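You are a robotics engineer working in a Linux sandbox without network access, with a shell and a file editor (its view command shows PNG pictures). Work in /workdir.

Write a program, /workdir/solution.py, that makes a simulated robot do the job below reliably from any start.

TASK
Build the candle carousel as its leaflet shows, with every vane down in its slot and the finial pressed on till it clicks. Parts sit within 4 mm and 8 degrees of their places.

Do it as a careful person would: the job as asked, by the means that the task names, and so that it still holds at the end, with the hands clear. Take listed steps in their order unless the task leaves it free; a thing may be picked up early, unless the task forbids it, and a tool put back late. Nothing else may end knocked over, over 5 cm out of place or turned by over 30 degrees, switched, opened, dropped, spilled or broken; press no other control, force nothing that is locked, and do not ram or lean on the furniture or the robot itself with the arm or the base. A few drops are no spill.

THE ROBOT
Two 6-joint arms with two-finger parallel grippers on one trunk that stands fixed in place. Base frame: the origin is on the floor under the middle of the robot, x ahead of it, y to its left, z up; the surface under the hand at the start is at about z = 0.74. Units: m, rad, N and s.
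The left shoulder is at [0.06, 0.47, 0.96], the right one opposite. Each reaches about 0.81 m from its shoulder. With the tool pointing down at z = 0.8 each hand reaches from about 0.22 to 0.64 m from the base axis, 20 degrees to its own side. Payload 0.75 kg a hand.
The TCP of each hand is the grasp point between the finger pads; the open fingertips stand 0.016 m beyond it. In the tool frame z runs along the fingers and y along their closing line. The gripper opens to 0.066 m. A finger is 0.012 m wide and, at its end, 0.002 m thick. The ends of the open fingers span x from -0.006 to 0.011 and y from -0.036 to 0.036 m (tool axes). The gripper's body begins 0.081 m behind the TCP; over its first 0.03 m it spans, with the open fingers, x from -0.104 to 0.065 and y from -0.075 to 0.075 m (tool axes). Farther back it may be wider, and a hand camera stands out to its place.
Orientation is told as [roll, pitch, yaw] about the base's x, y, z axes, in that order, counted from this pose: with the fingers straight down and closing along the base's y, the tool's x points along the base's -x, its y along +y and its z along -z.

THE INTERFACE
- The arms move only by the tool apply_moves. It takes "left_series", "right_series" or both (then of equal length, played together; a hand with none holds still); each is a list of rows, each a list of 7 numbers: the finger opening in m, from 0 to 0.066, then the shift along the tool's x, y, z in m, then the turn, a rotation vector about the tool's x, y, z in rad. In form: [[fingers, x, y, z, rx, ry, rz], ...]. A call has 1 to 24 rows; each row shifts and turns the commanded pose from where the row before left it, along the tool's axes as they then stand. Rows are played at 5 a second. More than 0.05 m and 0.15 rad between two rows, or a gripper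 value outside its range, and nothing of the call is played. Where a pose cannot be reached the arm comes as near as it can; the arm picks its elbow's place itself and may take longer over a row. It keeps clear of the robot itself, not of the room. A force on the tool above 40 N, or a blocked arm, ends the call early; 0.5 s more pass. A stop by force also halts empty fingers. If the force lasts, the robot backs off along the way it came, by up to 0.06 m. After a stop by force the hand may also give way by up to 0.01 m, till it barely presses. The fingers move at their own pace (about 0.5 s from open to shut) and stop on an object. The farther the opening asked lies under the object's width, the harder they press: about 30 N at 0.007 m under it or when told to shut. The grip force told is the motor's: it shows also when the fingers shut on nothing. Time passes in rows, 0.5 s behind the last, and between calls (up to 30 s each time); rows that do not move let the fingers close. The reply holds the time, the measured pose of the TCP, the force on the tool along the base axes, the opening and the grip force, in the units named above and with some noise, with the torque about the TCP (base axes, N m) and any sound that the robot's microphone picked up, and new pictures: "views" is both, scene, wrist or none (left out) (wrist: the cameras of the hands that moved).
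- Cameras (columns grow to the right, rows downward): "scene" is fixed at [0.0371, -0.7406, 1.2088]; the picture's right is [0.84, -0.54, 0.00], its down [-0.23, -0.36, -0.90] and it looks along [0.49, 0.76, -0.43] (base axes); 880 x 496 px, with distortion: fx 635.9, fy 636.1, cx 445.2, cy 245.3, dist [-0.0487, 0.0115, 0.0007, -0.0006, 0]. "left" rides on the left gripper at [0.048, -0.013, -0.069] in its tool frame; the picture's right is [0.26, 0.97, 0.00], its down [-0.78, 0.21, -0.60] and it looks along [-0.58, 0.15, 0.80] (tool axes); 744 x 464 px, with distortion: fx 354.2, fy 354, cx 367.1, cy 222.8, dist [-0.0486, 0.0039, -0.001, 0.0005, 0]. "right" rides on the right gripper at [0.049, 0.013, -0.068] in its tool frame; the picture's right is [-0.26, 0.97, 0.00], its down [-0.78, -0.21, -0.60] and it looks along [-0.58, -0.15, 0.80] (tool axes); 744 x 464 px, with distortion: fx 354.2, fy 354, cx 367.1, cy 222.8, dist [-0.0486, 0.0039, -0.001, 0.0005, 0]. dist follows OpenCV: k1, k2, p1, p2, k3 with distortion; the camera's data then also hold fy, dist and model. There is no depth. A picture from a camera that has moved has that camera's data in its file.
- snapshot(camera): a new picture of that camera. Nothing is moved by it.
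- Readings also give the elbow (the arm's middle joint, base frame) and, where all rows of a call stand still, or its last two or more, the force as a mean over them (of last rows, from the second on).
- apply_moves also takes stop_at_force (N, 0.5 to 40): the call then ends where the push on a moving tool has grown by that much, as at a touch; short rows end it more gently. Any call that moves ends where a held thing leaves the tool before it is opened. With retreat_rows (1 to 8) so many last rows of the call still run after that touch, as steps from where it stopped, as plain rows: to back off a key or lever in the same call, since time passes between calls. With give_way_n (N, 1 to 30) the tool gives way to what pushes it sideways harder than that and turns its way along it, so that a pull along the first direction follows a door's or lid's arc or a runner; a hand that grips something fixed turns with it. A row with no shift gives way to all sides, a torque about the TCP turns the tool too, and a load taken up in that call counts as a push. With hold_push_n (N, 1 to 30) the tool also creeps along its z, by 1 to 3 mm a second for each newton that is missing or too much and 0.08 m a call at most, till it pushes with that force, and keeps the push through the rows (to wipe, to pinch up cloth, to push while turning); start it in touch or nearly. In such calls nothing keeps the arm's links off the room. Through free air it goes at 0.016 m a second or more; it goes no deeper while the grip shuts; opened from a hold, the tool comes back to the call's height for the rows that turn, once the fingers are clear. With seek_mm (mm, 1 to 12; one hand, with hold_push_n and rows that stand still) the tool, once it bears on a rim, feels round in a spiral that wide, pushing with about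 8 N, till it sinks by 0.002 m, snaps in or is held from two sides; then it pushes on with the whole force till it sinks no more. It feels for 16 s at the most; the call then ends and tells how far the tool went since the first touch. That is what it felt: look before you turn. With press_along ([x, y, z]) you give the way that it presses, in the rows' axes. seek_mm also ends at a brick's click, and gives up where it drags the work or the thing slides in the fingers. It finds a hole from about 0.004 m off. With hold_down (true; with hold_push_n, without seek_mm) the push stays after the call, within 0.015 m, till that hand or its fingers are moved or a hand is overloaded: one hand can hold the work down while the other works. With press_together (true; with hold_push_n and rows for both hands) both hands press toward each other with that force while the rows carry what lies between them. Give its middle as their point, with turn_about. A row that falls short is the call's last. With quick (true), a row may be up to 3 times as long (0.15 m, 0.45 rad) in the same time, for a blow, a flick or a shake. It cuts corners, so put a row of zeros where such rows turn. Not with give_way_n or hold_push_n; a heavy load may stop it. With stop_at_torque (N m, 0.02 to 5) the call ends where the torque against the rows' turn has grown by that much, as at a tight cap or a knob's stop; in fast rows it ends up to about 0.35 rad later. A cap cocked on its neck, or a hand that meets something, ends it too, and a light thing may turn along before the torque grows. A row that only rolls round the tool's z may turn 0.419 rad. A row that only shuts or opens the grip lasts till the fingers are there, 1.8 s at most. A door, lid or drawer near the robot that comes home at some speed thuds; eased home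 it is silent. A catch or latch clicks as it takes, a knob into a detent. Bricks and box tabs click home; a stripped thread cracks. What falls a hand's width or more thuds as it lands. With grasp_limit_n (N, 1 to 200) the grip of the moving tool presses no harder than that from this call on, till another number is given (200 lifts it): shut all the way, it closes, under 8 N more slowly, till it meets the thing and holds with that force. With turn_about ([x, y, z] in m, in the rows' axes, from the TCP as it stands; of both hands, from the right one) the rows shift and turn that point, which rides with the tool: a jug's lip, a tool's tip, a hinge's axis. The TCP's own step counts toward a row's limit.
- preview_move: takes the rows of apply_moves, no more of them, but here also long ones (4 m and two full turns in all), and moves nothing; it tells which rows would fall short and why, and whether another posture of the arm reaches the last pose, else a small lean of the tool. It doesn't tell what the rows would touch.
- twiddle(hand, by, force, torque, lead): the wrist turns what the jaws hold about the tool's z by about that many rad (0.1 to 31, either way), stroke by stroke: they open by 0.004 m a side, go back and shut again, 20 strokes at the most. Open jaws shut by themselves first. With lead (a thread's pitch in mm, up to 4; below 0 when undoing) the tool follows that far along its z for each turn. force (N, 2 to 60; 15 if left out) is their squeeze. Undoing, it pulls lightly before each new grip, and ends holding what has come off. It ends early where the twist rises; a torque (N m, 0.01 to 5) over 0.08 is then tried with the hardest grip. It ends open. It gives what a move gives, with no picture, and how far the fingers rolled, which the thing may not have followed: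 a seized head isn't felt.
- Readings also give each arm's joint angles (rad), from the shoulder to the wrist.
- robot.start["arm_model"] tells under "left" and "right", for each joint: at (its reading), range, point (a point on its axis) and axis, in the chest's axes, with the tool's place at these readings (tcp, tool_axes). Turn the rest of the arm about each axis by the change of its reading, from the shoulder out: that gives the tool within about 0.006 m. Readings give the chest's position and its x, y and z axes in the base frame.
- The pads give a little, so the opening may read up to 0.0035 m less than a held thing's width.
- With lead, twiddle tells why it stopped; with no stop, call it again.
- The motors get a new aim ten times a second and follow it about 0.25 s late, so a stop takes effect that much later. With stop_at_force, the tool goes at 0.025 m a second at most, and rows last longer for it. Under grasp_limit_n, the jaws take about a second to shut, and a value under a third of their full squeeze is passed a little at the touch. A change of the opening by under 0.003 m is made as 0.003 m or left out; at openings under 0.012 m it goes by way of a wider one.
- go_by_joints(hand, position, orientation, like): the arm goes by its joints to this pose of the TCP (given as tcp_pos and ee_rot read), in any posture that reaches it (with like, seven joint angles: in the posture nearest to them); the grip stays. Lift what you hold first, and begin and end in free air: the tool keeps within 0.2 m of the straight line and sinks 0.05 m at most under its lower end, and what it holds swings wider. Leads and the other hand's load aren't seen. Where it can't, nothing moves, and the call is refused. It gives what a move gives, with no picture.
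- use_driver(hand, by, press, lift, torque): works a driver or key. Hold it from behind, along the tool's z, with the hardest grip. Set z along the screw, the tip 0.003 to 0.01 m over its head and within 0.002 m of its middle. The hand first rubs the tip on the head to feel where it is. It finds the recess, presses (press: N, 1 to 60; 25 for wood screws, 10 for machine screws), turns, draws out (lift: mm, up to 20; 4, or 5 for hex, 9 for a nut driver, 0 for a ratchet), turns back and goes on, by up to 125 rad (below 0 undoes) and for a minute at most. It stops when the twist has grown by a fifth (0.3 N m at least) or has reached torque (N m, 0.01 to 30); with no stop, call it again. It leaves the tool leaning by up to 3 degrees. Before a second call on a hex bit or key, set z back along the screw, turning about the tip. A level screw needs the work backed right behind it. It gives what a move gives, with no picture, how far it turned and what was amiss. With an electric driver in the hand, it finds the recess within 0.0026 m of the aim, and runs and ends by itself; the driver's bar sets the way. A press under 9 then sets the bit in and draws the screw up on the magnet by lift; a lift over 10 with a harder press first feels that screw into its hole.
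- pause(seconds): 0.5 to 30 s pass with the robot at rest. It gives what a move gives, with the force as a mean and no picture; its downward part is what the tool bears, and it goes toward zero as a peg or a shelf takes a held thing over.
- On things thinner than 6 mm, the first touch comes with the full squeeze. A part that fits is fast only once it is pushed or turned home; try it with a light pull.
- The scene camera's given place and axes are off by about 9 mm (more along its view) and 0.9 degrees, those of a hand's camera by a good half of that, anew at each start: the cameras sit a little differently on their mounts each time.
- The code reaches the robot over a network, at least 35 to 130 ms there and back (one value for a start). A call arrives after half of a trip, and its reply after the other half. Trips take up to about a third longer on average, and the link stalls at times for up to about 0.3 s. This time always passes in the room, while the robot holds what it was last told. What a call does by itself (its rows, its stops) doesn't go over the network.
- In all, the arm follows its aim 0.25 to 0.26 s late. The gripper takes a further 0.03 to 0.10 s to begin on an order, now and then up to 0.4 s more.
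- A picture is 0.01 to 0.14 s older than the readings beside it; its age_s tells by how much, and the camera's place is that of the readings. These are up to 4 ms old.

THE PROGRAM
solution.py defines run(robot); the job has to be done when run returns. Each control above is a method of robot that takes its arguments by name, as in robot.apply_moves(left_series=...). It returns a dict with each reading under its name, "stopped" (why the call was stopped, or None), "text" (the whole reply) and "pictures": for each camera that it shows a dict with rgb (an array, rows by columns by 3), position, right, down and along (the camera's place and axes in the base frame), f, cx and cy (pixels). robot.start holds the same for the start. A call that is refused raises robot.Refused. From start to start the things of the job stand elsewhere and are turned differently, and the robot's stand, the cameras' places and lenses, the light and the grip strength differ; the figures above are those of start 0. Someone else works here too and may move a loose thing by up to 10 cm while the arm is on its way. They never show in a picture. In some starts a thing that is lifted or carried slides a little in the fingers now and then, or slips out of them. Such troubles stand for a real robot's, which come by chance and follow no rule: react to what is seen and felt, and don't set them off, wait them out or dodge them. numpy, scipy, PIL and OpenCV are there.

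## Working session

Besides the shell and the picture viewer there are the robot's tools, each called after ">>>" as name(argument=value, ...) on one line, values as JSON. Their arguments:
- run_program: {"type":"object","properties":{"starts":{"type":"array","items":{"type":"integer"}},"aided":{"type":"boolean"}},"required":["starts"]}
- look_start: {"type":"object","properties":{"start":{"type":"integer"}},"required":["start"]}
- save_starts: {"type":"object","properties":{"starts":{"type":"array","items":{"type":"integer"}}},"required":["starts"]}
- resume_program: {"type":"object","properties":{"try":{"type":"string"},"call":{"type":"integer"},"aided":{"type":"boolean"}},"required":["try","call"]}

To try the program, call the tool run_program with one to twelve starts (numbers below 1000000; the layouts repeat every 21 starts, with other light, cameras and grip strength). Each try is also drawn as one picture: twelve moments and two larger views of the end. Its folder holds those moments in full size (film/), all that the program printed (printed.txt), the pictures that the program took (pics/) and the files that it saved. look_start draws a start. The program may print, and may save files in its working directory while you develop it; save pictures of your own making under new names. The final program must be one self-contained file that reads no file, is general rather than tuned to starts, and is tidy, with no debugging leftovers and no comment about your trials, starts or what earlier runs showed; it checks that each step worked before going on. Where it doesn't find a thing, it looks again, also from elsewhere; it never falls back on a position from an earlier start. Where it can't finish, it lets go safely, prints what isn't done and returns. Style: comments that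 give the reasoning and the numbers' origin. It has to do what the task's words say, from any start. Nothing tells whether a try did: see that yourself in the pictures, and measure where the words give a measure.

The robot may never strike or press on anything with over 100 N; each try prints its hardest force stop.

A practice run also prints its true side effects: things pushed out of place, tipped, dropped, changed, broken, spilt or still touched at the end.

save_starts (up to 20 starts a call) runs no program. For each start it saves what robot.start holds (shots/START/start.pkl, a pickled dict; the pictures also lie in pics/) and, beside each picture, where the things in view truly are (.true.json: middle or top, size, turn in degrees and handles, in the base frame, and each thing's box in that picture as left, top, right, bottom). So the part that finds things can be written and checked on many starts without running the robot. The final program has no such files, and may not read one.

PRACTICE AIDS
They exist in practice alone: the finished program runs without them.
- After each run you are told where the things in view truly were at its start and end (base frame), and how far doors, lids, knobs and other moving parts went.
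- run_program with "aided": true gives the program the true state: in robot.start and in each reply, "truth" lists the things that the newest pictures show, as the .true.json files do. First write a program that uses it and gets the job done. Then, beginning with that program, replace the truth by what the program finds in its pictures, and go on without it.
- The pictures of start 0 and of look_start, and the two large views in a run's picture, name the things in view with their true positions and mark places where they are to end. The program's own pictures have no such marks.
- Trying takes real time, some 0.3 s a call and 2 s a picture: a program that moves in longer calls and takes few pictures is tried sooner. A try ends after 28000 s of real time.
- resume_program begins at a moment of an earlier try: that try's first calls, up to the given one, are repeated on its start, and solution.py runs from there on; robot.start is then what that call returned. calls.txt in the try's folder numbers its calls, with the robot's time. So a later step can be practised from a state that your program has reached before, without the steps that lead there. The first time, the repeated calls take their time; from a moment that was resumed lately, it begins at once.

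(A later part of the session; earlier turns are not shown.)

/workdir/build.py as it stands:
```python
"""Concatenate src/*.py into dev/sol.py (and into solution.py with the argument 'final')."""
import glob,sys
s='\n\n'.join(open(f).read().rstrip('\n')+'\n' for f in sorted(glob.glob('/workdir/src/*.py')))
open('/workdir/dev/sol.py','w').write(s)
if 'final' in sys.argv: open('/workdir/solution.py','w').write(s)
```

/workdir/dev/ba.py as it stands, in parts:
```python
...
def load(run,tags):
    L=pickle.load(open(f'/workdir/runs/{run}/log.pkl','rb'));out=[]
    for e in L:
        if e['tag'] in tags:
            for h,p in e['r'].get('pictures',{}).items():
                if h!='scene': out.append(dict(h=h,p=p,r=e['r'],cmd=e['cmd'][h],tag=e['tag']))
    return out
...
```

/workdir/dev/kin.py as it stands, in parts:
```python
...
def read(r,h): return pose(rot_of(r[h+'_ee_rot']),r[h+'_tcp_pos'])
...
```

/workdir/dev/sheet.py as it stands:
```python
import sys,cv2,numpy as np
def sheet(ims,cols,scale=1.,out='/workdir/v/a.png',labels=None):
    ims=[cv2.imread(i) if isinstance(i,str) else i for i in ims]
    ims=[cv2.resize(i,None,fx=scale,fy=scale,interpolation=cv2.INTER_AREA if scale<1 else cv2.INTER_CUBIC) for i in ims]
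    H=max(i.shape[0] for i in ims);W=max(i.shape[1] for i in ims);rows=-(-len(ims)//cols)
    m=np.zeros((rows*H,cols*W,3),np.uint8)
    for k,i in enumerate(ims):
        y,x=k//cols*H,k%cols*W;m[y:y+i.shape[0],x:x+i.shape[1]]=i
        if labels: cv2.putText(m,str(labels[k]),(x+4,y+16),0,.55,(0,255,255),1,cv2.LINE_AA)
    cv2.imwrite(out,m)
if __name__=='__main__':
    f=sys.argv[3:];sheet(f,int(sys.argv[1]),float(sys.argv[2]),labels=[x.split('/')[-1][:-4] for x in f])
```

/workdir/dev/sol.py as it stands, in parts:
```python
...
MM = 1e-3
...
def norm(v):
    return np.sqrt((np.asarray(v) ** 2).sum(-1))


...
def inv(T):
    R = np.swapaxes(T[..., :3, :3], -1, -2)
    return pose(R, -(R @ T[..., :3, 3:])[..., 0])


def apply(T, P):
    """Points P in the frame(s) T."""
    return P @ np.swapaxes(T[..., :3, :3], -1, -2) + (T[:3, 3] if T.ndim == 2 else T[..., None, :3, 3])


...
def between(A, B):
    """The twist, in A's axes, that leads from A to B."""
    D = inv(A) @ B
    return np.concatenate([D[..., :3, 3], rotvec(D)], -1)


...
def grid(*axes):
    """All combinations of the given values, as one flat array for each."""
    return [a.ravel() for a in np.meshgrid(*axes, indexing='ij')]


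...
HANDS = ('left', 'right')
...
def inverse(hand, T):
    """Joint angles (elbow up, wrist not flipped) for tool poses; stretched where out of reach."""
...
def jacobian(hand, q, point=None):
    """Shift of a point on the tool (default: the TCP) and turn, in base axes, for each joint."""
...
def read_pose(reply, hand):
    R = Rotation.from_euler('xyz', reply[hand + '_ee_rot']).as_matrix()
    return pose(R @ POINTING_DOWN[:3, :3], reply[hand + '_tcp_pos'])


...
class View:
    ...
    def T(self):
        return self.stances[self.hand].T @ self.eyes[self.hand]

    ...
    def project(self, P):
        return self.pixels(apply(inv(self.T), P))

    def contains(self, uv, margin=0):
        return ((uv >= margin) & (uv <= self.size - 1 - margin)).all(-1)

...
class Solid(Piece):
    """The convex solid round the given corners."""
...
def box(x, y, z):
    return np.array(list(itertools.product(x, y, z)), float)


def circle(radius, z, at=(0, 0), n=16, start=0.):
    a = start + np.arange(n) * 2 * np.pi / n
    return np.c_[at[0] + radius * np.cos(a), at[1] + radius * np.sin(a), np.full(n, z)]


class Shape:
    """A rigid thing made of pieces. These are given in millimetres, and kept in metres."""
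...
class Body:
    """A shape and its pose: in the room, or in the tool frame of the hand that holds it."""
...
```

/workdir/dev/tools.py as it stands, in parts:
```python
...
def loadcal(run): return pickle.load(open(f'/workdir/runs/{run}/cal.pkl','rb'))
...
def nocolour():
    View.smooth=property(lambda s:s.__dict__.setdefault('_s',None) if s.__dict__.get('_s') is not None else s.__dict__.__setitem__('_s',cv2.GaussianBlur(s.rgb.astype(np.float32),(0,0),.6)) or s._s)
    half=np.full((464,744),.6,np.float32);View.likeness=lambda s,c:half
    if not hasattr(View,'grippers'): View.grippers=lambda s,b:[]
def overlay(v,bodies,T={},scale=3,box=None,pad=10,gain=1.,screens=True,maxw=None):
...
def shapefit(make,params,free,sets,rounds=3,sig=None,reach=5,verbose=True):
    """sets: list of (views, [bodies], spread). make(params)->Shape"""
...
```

View /workdir/v/a.png

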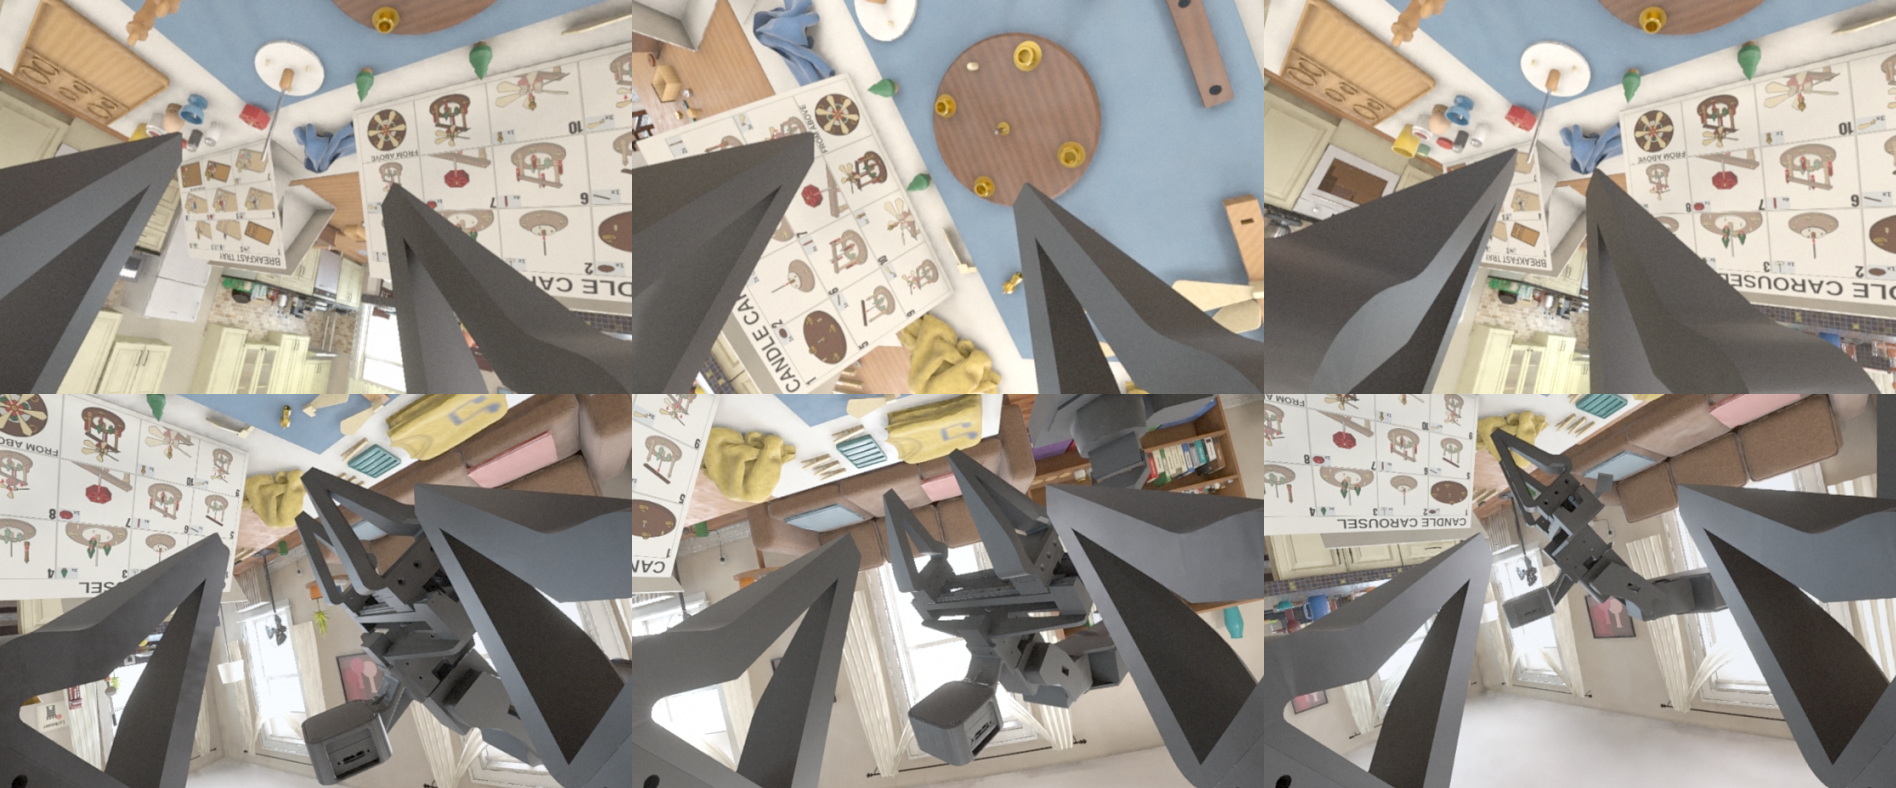

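```bash
cd /workdir; cat > /tmp/f.py <<'EOF'
from tools import *
nocolour()
def mk(p):
    F=np.vstack([box((p['xa'],p['xb']),(33+p['yi'],33+p['yo']),(p['zt'],)),box((p['xA'],p['xB']),(33+p['yI'],33+p['yO']),(-30,))])
    return Shape(Solid(BLACK,F),Solid(BLACK,F*[1,-1,1]))
p=dict(xa=-2,xb=7,yi=0,yo=2,zt=16,xA=-13,xB=15,yI=2,yO=14)
S=[];R=np.array([.3*MM]*3+[.002,.002,.04])
for run in ('006_start2','006_start7','006_start9'):
    cal,W,tr=loadcal(run)
    for h in HANDS:
        vs=[v for v in W if v.stances[h].opening>.065 and (v.hand==h and v.tag=='cal' or h=='left' and v.tag=='grip')]
        vs=[v for v in vs if v.tag=='cal'][:5]+[v for v in vs if v.tag=='grip']
        S.append((vs,[Body(mk(p),np.eye(4),h)],R))
pickle.dump(p,open('/tmp/p.pkl','wb'))
ims=[]
for k in (0,2):
    vs,bs,_=S[k];ims+=[overlay(vs[0],bs,{},1.2,box=[100,100,620,400],gain=1.6)]+[overlay(vs[i],bs,{},3,maxw=360,gain=1.6,pad=20) for i in (5,6,9)]
sheet(ims,4,.8)
EOF
./py /tmp/f.py
```

```text
(no output)
```

View /workdir/v/a.png

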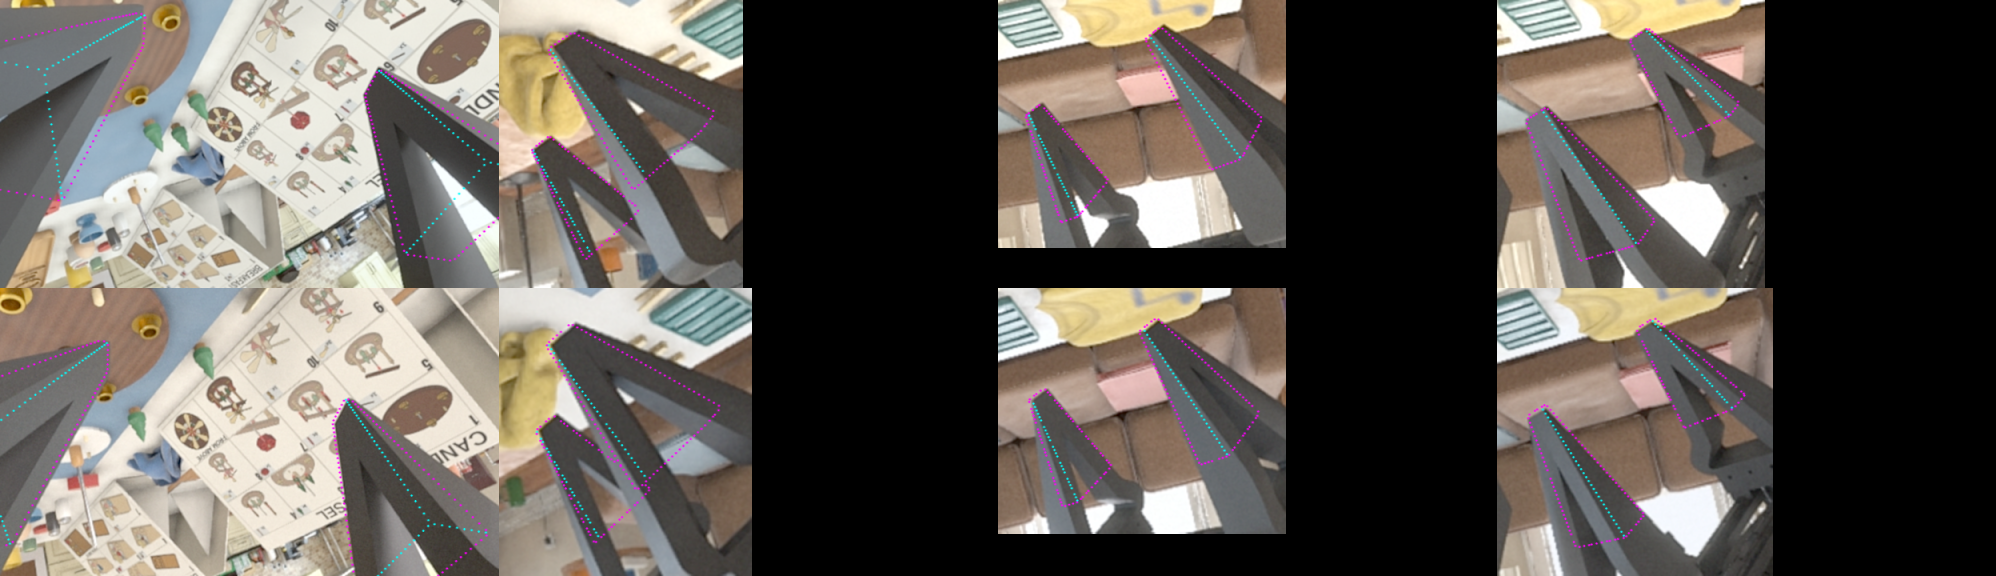

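```bash
cd /workdir; python - <<'EOF'
s=open('/tmp/f.py').read()
s=s.replace("    return Shape(Solid(BLACK,F),Solid(BLACK,F*[1,-1,1]))","    s=Shape(Solid(BLACK,F),Solid(BLACK,F*[1,-1,1]));s.edges=s.edges[s.edges[:,2]>-.022];return s")
s=s.replace("R=np.array([.3*MM]*3+[.002,.002,.04])","R=np.array([1*MM]*3+[.004,.004,.04])").replace("xA=-13,xB=15","xA=-16,xB=19")
s=s.replace("pickle.dump(p","p=shapefit(mk,p,list(p),S,rounds=2,reach=10,sig=dict(xA=3,xB=3,yO=3));p=shapefit(mk,p,list(p),S,rounds=3,reach=6)\nfor s in S: print(between(np.eye(4),s[1][0].T)*1e3,s[1][0].match)\npickle.dump(p")
s=s.replace("vs,bs,_=S[k];","vs,bs,_=S[k];T,_=fit(vs,{bs[0]:R*.1},reach=4);print(np.array([between(s.T,T[s])*1e3 for s in T if isinstance(s,Stance)][5:]).round(1)[::3]);").replace("bs,{},","bs,T,")
open('/tmp/f.py','w').write(s)
EOF
./py /tmp/f.py
```

```text
med px 0.16 xa=-1.96(0.33) xb=8.00(0.33) yi=-0.17(0.02) yo=1.26(0.03) zt=15.48(0.39) xA=-18.65(0.37) xB=16.90(0.34) yI=4.46(0.04) yO=21.56(0.17)
med px 0.16 xa=-1.95(0.36) xb=8.02(0.36) yi=0.02(0.02) yo=1.52(0.03) zt=15.83(0.39) xA=-19.08(0.39) xB=16.75(0.37) yI=4.73(0.05) yO=22.15(0.18)
[ 0.78 -0.5  -0.05  1.46 -4.39 19.27] 0.9379607954088899
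[ 0.31  0.78  0.39 -2.05 -4.8  -7.68] 0.9679098953212064
[-0.33  0.68 -0.11  1.97 -5.49 -2.61] 0.9449654891945956
[ 0.08 -0.53 -1.27 -4.35 -4.58 -1.19] 0.9772228523124276
[ 1.17  0.24  0.31 -0.05 -3.47  2.46] 0.9225375677671639
[-0.25  0.7   0.95 -2.76 -4.74  4.43] 0.9687000969217883
[[-0.   0.1  0.2  0.3  0.2  0.1]
 [-0.1 -0.2  0.1  0.4  0.1 -0.1]
 [-0.2  0.   0.1  0.  -0.7  0.7]
 [-0.2  0.1  0.3 -0.3 -0.1  0.1]
 [-0.3 -0.1 -0.1  0.6 -0.5  0.2]
 [-0.2  0.6  0.2 -0.6 -0.2  0.7]
 [-0.  -0.1 -0.1  0.2 -0.4  0.6]
 [ 0.3 -0.   0.2 -0.9  0.6 -0.2]
 [ 0.1 -0.  -0.   0.3  0.2  0.1]]
[[-0.3 -0.5 -0.   0.2 -0.1 -0.3]
 [ 0.3 -0.3 -0.2 -0.3 -0.1 -0.4]
 [ 0.3 -0.2 -0.4 -0.2  0.3  0.6]
 [ 0.4 -0.3 -0.4 -0.8  0.2  1.7]
 [ 0.3  0.4  0.2 -0.6  0.4  0.3]
 [ 0.7 -0.4 -0.   0.5  0.3 -0.2]
 [ 0.1  0.4 -0.  -0.7 -0.   0.3]
 [-0.1 -0.2 -0.2 -0.2  0.2  0.3]
 [-0.4 -0.1 -0.1  0.2 -0.8 -0.3]]
```

View /workdir/v/a.png

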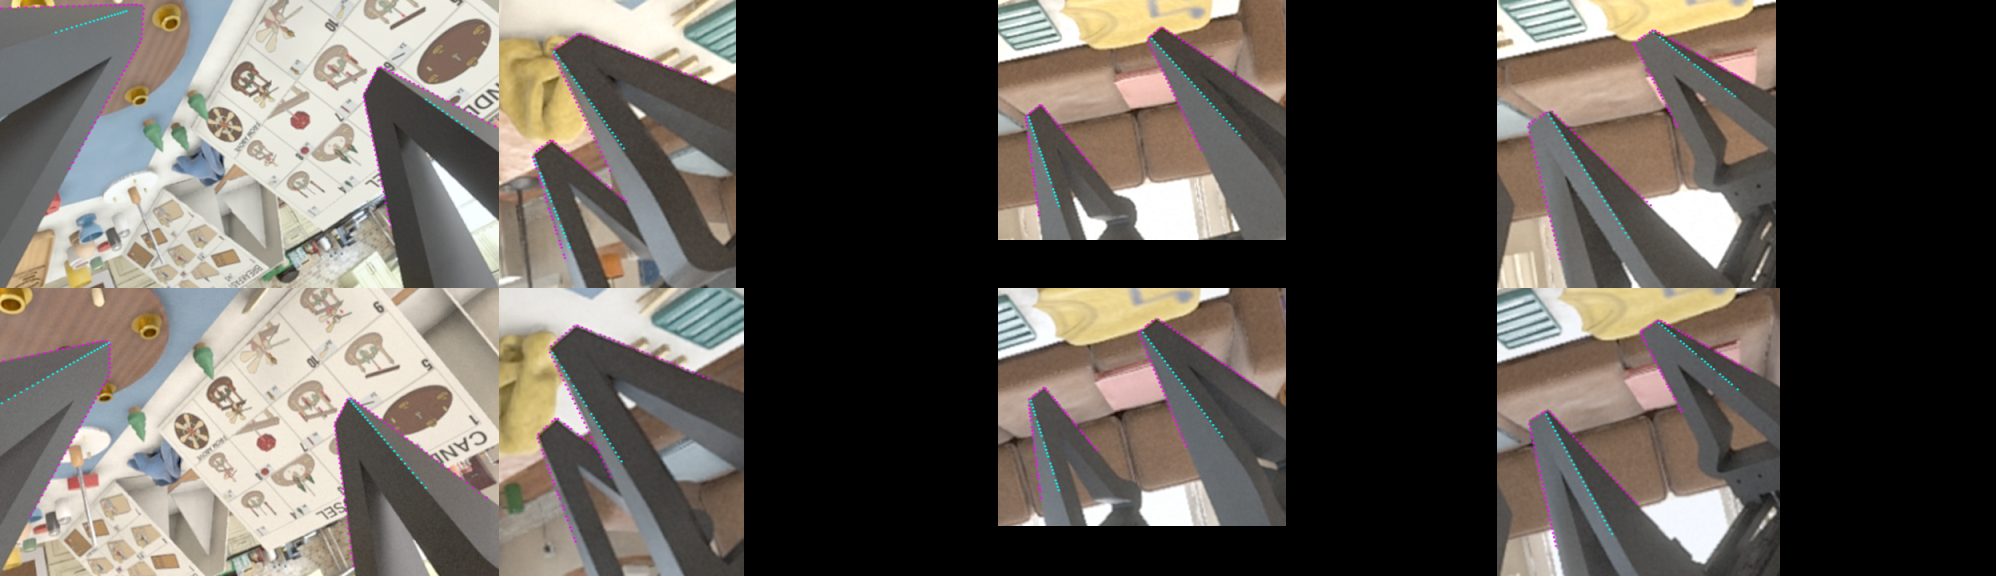

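```bash
cd /workdir; cat > /tmp/g.py <<'EOF'
from tools import *
xs=np.arange(-130,100,2);ys=np.arange(-100,100,2);zs=np.arange(-260,30,2)
P=np.stack(grid(xs,ys,zs),1)*MM;cnt=np.zeros(len(P));alive=np.arange(len(P))
for run in ('006_start2','006_start7','006_start9'):
    cal,W,tr=loadcal(run)
    for v in W:
        if v.tag=='grip' and v.stances['left'].opening>.065:
            I=v.rgb.astype(int);lim=np.percentile(I[400:,600:].max(2),50)*2.2+25
            bg=((I.max(2)>min(lim,150))|(I[...,0]-I[...,2]>18)).astype(np.uint8);bg=cv2.erode(bg,np.ones((2,2)))
            uv=v.project(apply(v.stances['left'].T,P[alive]));ok=v.contains(uv);u=uv[ok].round().astype(int)
            cnt[alive[ok]]+=bg[u[:,1],u[:,0]];alive=alive[cnt[alive]<3]
G=(cnt<3).reshape(len(xs),len(ys),len(zs));lab,n=ndimage.label(G);G=lab==np.bincount(lab.ravel())[1:].argmax()+1
ims=[]
for ax,a,b in((1,xs,zs),(0,ys,zs)):
    im=np.clip(G.sum(ax).T*5+60*(G.any(ax).T),0,255).astype(np.uint8);im=cv2.cvtColor(cv2.resize(im,None,fx=5,fy=5,interpolation=cv2.INTER_NEAREST),cv2.COLOR_GRAY2BGR)
    for x in range(-120,100,20):
        cv2.putText(im,str(x),(int((x-a[0])*2.5)-10,12),0,.4,(0,255,255))
        for z in range(-240,30,20): cv2.circle(im,(int((x-a[0])*2.5)+2,int((z-b[0])*2.5)+2),1,(0,0,255),-1);cv2.putText(im,str(z),(0,int((z-b[0])*2.5)+6),0,.4,(0,255,255))
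    ims.append(im)
sheet(ims,2)
for z in range(-230,0,10):
    s=G[:,:,(z-zs[0])//2];i,j=np.nonzero(s);c=abs(ys[j])>34
    print(z,xs[i].min(),xs[i].max(),ys[j].min(),ys[j].max(),'| wide part x',(xs[i[c]].min(),xs[i[c]].max()) if c.any() else '',end=' ;; ')
EOF
./py /tmp/g.py | sed 's/np.int64//g'
```

```text
Traceback (most recent call last):
  File "/tmp/g.py", line 23, in <module>
    print(z,xs[i].min(),xs[i].max(),ys[j].min(),ys[j].max(),'| wide part x',(xs[i[c]].min(),xs[i[c]].max()) if c.any() else '',end=' ;; ')
            ~~~~~~~~~^^
ValueError: zero-size array to reduction operation minimum which has no identity
```

View /workdir/v/a.png

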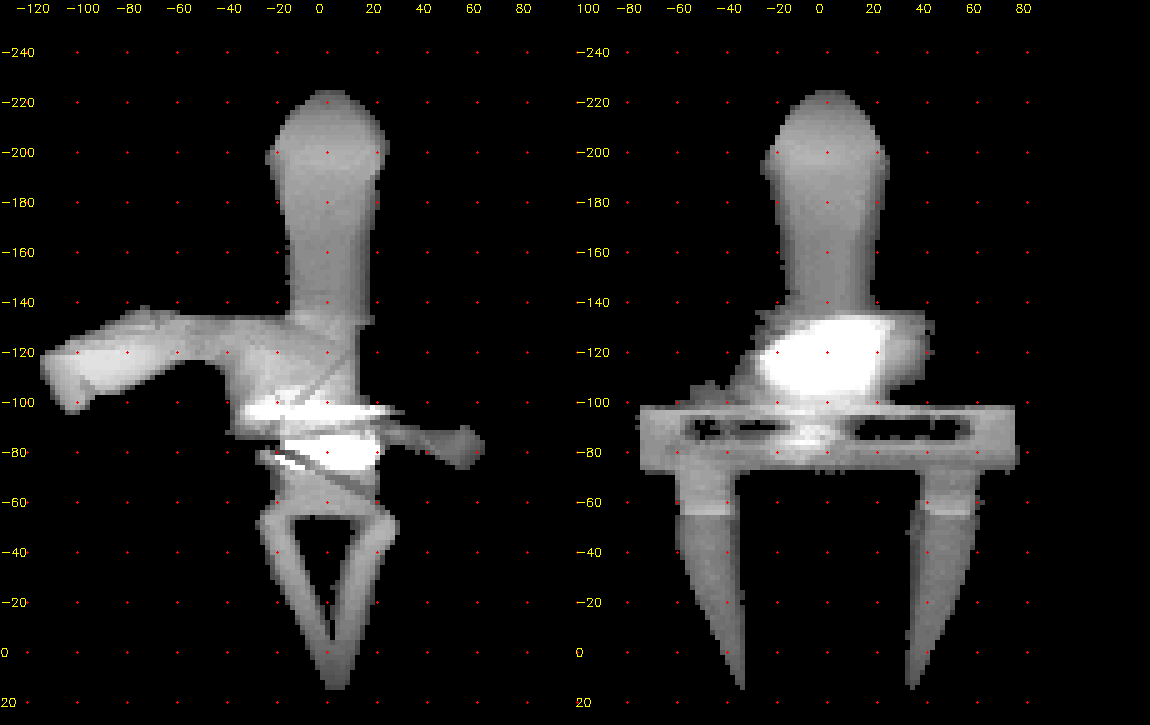

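```bash
cd /workdir
cat > /tmp/h.py <<'EOF'
from tools import *
for run in ('006_start2','006_start7','006_start9','007_start2'):
    L=pickle.load(open(f'runs/{run}/log.pkl','rb'))
    for h in HANDS:
        D=[];Tq=[];G=[]
        for e in L[1:]:
            r=e['r']
            if h+'_ft_force' not in r: continue
            q=inverse(h,read_pose(r,h));c=inverse(h,e['cmd'][h]);D.append(c-q);J=jacobian(h,q);Tq.append(J.T@np.r_[r[h+'_ft_force'],r[h+'_wrist_torque']])
        D=np.array(D);Tq=np.array(Tq);ok=abs(D).max(1)<.07;D=D[ok];Tq=Tq[ok];out=[]
        for j in range(6):
            A=np.c_[D[:,j],np.ones(len(D))];x=np.linalg.lstsq(A,Tq[:,j],rcond=None)[0];out.append('%7.1f %5.2f (%.2f/%.2f)'%(*x,np.std(A@x-Tq[:,j]),np.std(Tq[:,j])))
        print(run[4:],h[0],*out)
        print('    d 5/95%',*['%.0f..%.0f'%tuple(np.percentile(D[:,j],[5,95])*1e3) for j in range(6)],' tau',*['%.2f..%.2f'%tuple(np.percentile(Tq[:,j],[5,95])) for j in range(6)])
EOF
./py /tmp/h.py
```

```text
start2 l   -23.8 -0.07 (0.37/0.39)   -17.1  0.09 (0.88/0.90)   -42.8  0.17 (2.35/2.37)     6.3 -0.00 (0.14/0.15)  -105.8 -0.04 (1.40/1.59)    -1.6 -0.01 (0.04/0.04)
    d 5/95% -12..3 -22..10 -8..7 -4..13 -10..9 -16..8  tau -0.71..0.56 -1.22..1.44 -3.82..4.14 -0.19..0.25 -2.69..2.68 -0.07..0.05
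start2 r     0.2  0.23 (0.62/0.62)    -4.2  0.66 (0.89/0.89)  -339.4 -0.33 (2.21/2.86)    -7.4 -0.03 (0.23/0.24)    41.5  0.21 (1.97/1.98)    -0.5  0.00 (0.04/0.04)
    d 5/95% -9..4 -23..14 -12..6 -10..19 -7..5 -13..6  tau -0.45..1.44 -0.33..2.05 -3.87..5.34 -0.51..0.28 -2.55..4.01 -0.06..0.06
start7 l   -11.9 -0.13 (0.40/0.41)    -1.7  0.28 (0.74/0.74)  -262.1  0.08 (2.13/2.39)     2.5 -0.02 (0.12/0.12)  -188.6  0.13 (1.38/1.73)    -1.6 -0.00 (0.04/0.04)
    d 5/95% -11..3 -20..11 -9..5 -11..10 -7..9 -17..10  tau -0.83..0.34 -1.00..1.33 -3.26..4.39 -0.19..0.19 -2.42..2.81 -0.07..0.07
start7 r     3.7  0.28 (0.56/0.56)    12.3  0.51 (0.94/0.95)  -316.8 -1.11 (2.20/3.05)   -12.1 -0.07 (0.22/0.25)  -111.7  0.35 (2.00/2.05)    -0.4  0.02 (0.04/0.04)
    d 5/95% -7..6 -21..16 -15..4 -14..12 -4..7 -10..7  tau -0.30..1.61 -0.50..2.75 -3.62..5.56 -0.49..0.29 -2.33..4.24 -0.04..0.08
start9 l   -11.3 -0.03 (0.37/0.37)    11.5  0.24 (0.85/0.86)  -372.7  1.32 (1.62/2.78)     6.0 -0.01 (0.16/0.17)  -108.1 -0.27 (1.74/1.83)    -1.5 -0.01 (0.03/0.03)
    d 5/95% -12..2 -23..12 -6..13 -4..13 -13..4 -17..4  tau -0.50..0.62 -1.45..1.53 -4.25..4.94 -0.18..0.32 -2.90..2.96 -0.06..0.05
start9 r    55.8  0.30 (0.58/0.61)    -8.2  0.57 (0.78/0.79)  -187.0 -0.28 (2.22/2.55)   -10.2 -0.02 (0.20/0.22)   -24.7  0.15 (1.83/1.83)    -1.3  0.01 (0.04/0.04)
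    d 5/95% -6..3 -21..16 -15..5 -11..11 -6..9 -9..3  tau -0.31..1.63 -0.46..1.76 -3.43..4.73 -0.53..0.27 -2.14..3.23 -0.05..0.08
start2 l     7.5  0.03 (0.58/0.58)    -0.9  0.32 (0.71/0.71)  -300.6 -0.54 (1.86/2.57)    -7.4  0.01 (0.19/0.20)    54.0 -0.22 (1.68/1.69)    -1.4 -0.01 (0.04/0.04)
    d 5/95% -7..5 -29..12 -9..9 -1..14 -7..6 -12..4  tau -0.89..1.16 -0.39..1.85 -3.97..4.61 -0.35..0.30 -2.64..3.06 -0.06..0.06
start2 r   -49.5  0.15 (0.65/0.67)   -20.6  0.40 (0.88/0.92)  -357.4 -1.30 (1.19/2.48)    -2.5 -0.03 (0.30/0.30)    62.3  0.08 (1.66/1.68)    -1.0  0.01 (0.04/0.04)
    d 5/95% -7..4 -26..17 -15..5 -23..4 -10..8 -10..17  tau -0.86..1.36 -1.15..2.17 -3.65..4.58 -0.70..0.41 -2.65..2.79 -0.05..0.06
```

```bash
cd /workdir; cat > /tmp/h.py <<'EOF'
from tools import *
for run in ('006_start7','007_start2'):
    L=pickle.load(open(f'runs/{run}/log.pkl','rb'))
    for h in HANDS:
        D=[];F=[];Js=[]
        for e in L[1:]:
            r=e['r']
            if h+'_ft_force' not in r: continue
            q=inverse(h,read_pose(r,h));c=inverse(h,e['cmd'][h]);d=c-q
            if abs(d).max()<.07 and (not D or norm(d-D[-1])>.004): D.append(d);Js.append(jacobian(h,q));F.append(np.r_[r[h+'_ft_force'],r[h+'_wrist_torque']])
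        D=np.array(D);F=np.array(F);Js=np.array(Js)
        for name,M in (('pos3',lambda J:np.c_[np.linalg.inv(J[:3,:3].T),np.zeros((3,3))]),('pinv',lambda J:np.linalg.pinv(J[:3].T)),('full',lambda J:np.linalg.inv(J.T)[:3]),('damp',lambda J:(np.linalg.inv(J@J.T+.003*np.eye(6))@J)[:3])):
            A=np.concatenate([np.c_[M(J)*d,M(J)] for J,d in zip(Js,D)]);y=F[:,:3].ravel();x=np.linalg.lstsq(A,y,rcond=None)[0];print(run,h,name,len(D),x.round(1),np.std(A@x-y).round(1),np.std(y).round(1))
        print('torque sd',F[:,3:].std(0))
EOF
./py /tmp/h.py
```

```text
006_start7 left pos3 38 [ -15.2 -153.    22.7    0.     0.     0.    -0.1   -0.4    0.4    0.     0.     0. ] 4.9 6.2
006_start7 left pinv 38 [ -86.5 -119.5 -410.2    8.  -349.6   -0.     0.3    4.1   -6.7   -1.5    9.2   -0. ] 3.9 6.2
006_start7 left full 38 [ -51.9 -197.    21.6  -28.7   58.9   30.5   -1.4   -0.3    0.4    0.5    0.2    1.4] 3.4 6.2
006_start7 left damp 38 [ -50.6 -217.3   30.   -27.1   68.2   31.4   -1.9   -0.1    0.6    0.7    0.4    1.9] 3.9 6.2
torque sd [0.2  0.18 0.05]
006_start7 right pos3 40 [  35.3 -113.4 -109.5   -0.     0.    -0.     0.2    1.     1.3    0.     0.     0. ] 5.9 7.9
006_start7 right pinv 40 [ -54.4  -34.3 -532.7  -52.2 -457.     0.     1.5    4.    -6.9   -2.2    9.2   -0. ] 3.6 7.9
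006_start7 right full 40 [-108.4 -168.3  -42.7   23.2  160.3   27.9    1.8    0.2    0.5    0.1   -0.6   -1.4] 3.8 7.9
006_start7 right damp 40 [-103.1 -178.6  -79.8   36.6  187.6   34.7    2.1    0.3    0.6   -0.2   -0.6   -1.8] 4.5 7.9
torque sd [0.16 0.16 0.08]
007_start2 left pos3 61 [ -13.5 -103.  -175.7    0.     0.     0.    -0.     0.2    1.1    0.     0.     0. ] 5.2 8.1
007_start2 left pinv 61 [  32.   -55.8 -591.3  159.  -200.6   -0.     0.6    1.9   -2.    -2.9    4.6   -0. ] 4.3 8.1
007_start2 left full 61 [ -17.7 -175.5  -60.8   36.5   40.5  -20.1   -0.8   -1.2    0.1    1.    -0.5    0.8] 3.4 8.1
007_start2 left damp 61 [ -21.7 -174.6 -107.6   47.2   39.4  -16.4   -0.5   -0.8    0.5    0.6   -0.1    0.5] 3.8 8.1
torque sd [0.17 0.2  0.09]
007_start2 right pos3 74 [ -31.8  -67.1 -268.6    0.    -0.     0.     0.1    0.6   -0.7    0.     0.     0. ] 3.6 7.6
007_start2 right pinv 74 [-120.7  -76.7 -472.6  -95.8  -89.4   -0.     0.4    1.    -1.8   -1.4    0.8   -0. ] 3.8 7.6
007_start2 right full 74 [ -18.  -109.4 -120.9   -2.7  -10.2   19.3    0.3    0.8   -0.1   -0.5    0.1   -0.4] 2.9 7.6
007_start2 right damp 74 [ -35.1 -123.7 -187.3    2.1   -3.4   17.1   -0.1    0.5   -0.4    0.    -0.1    0. ] 2.7 7.6
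torque sd [0.19 0.22 0.14]
```

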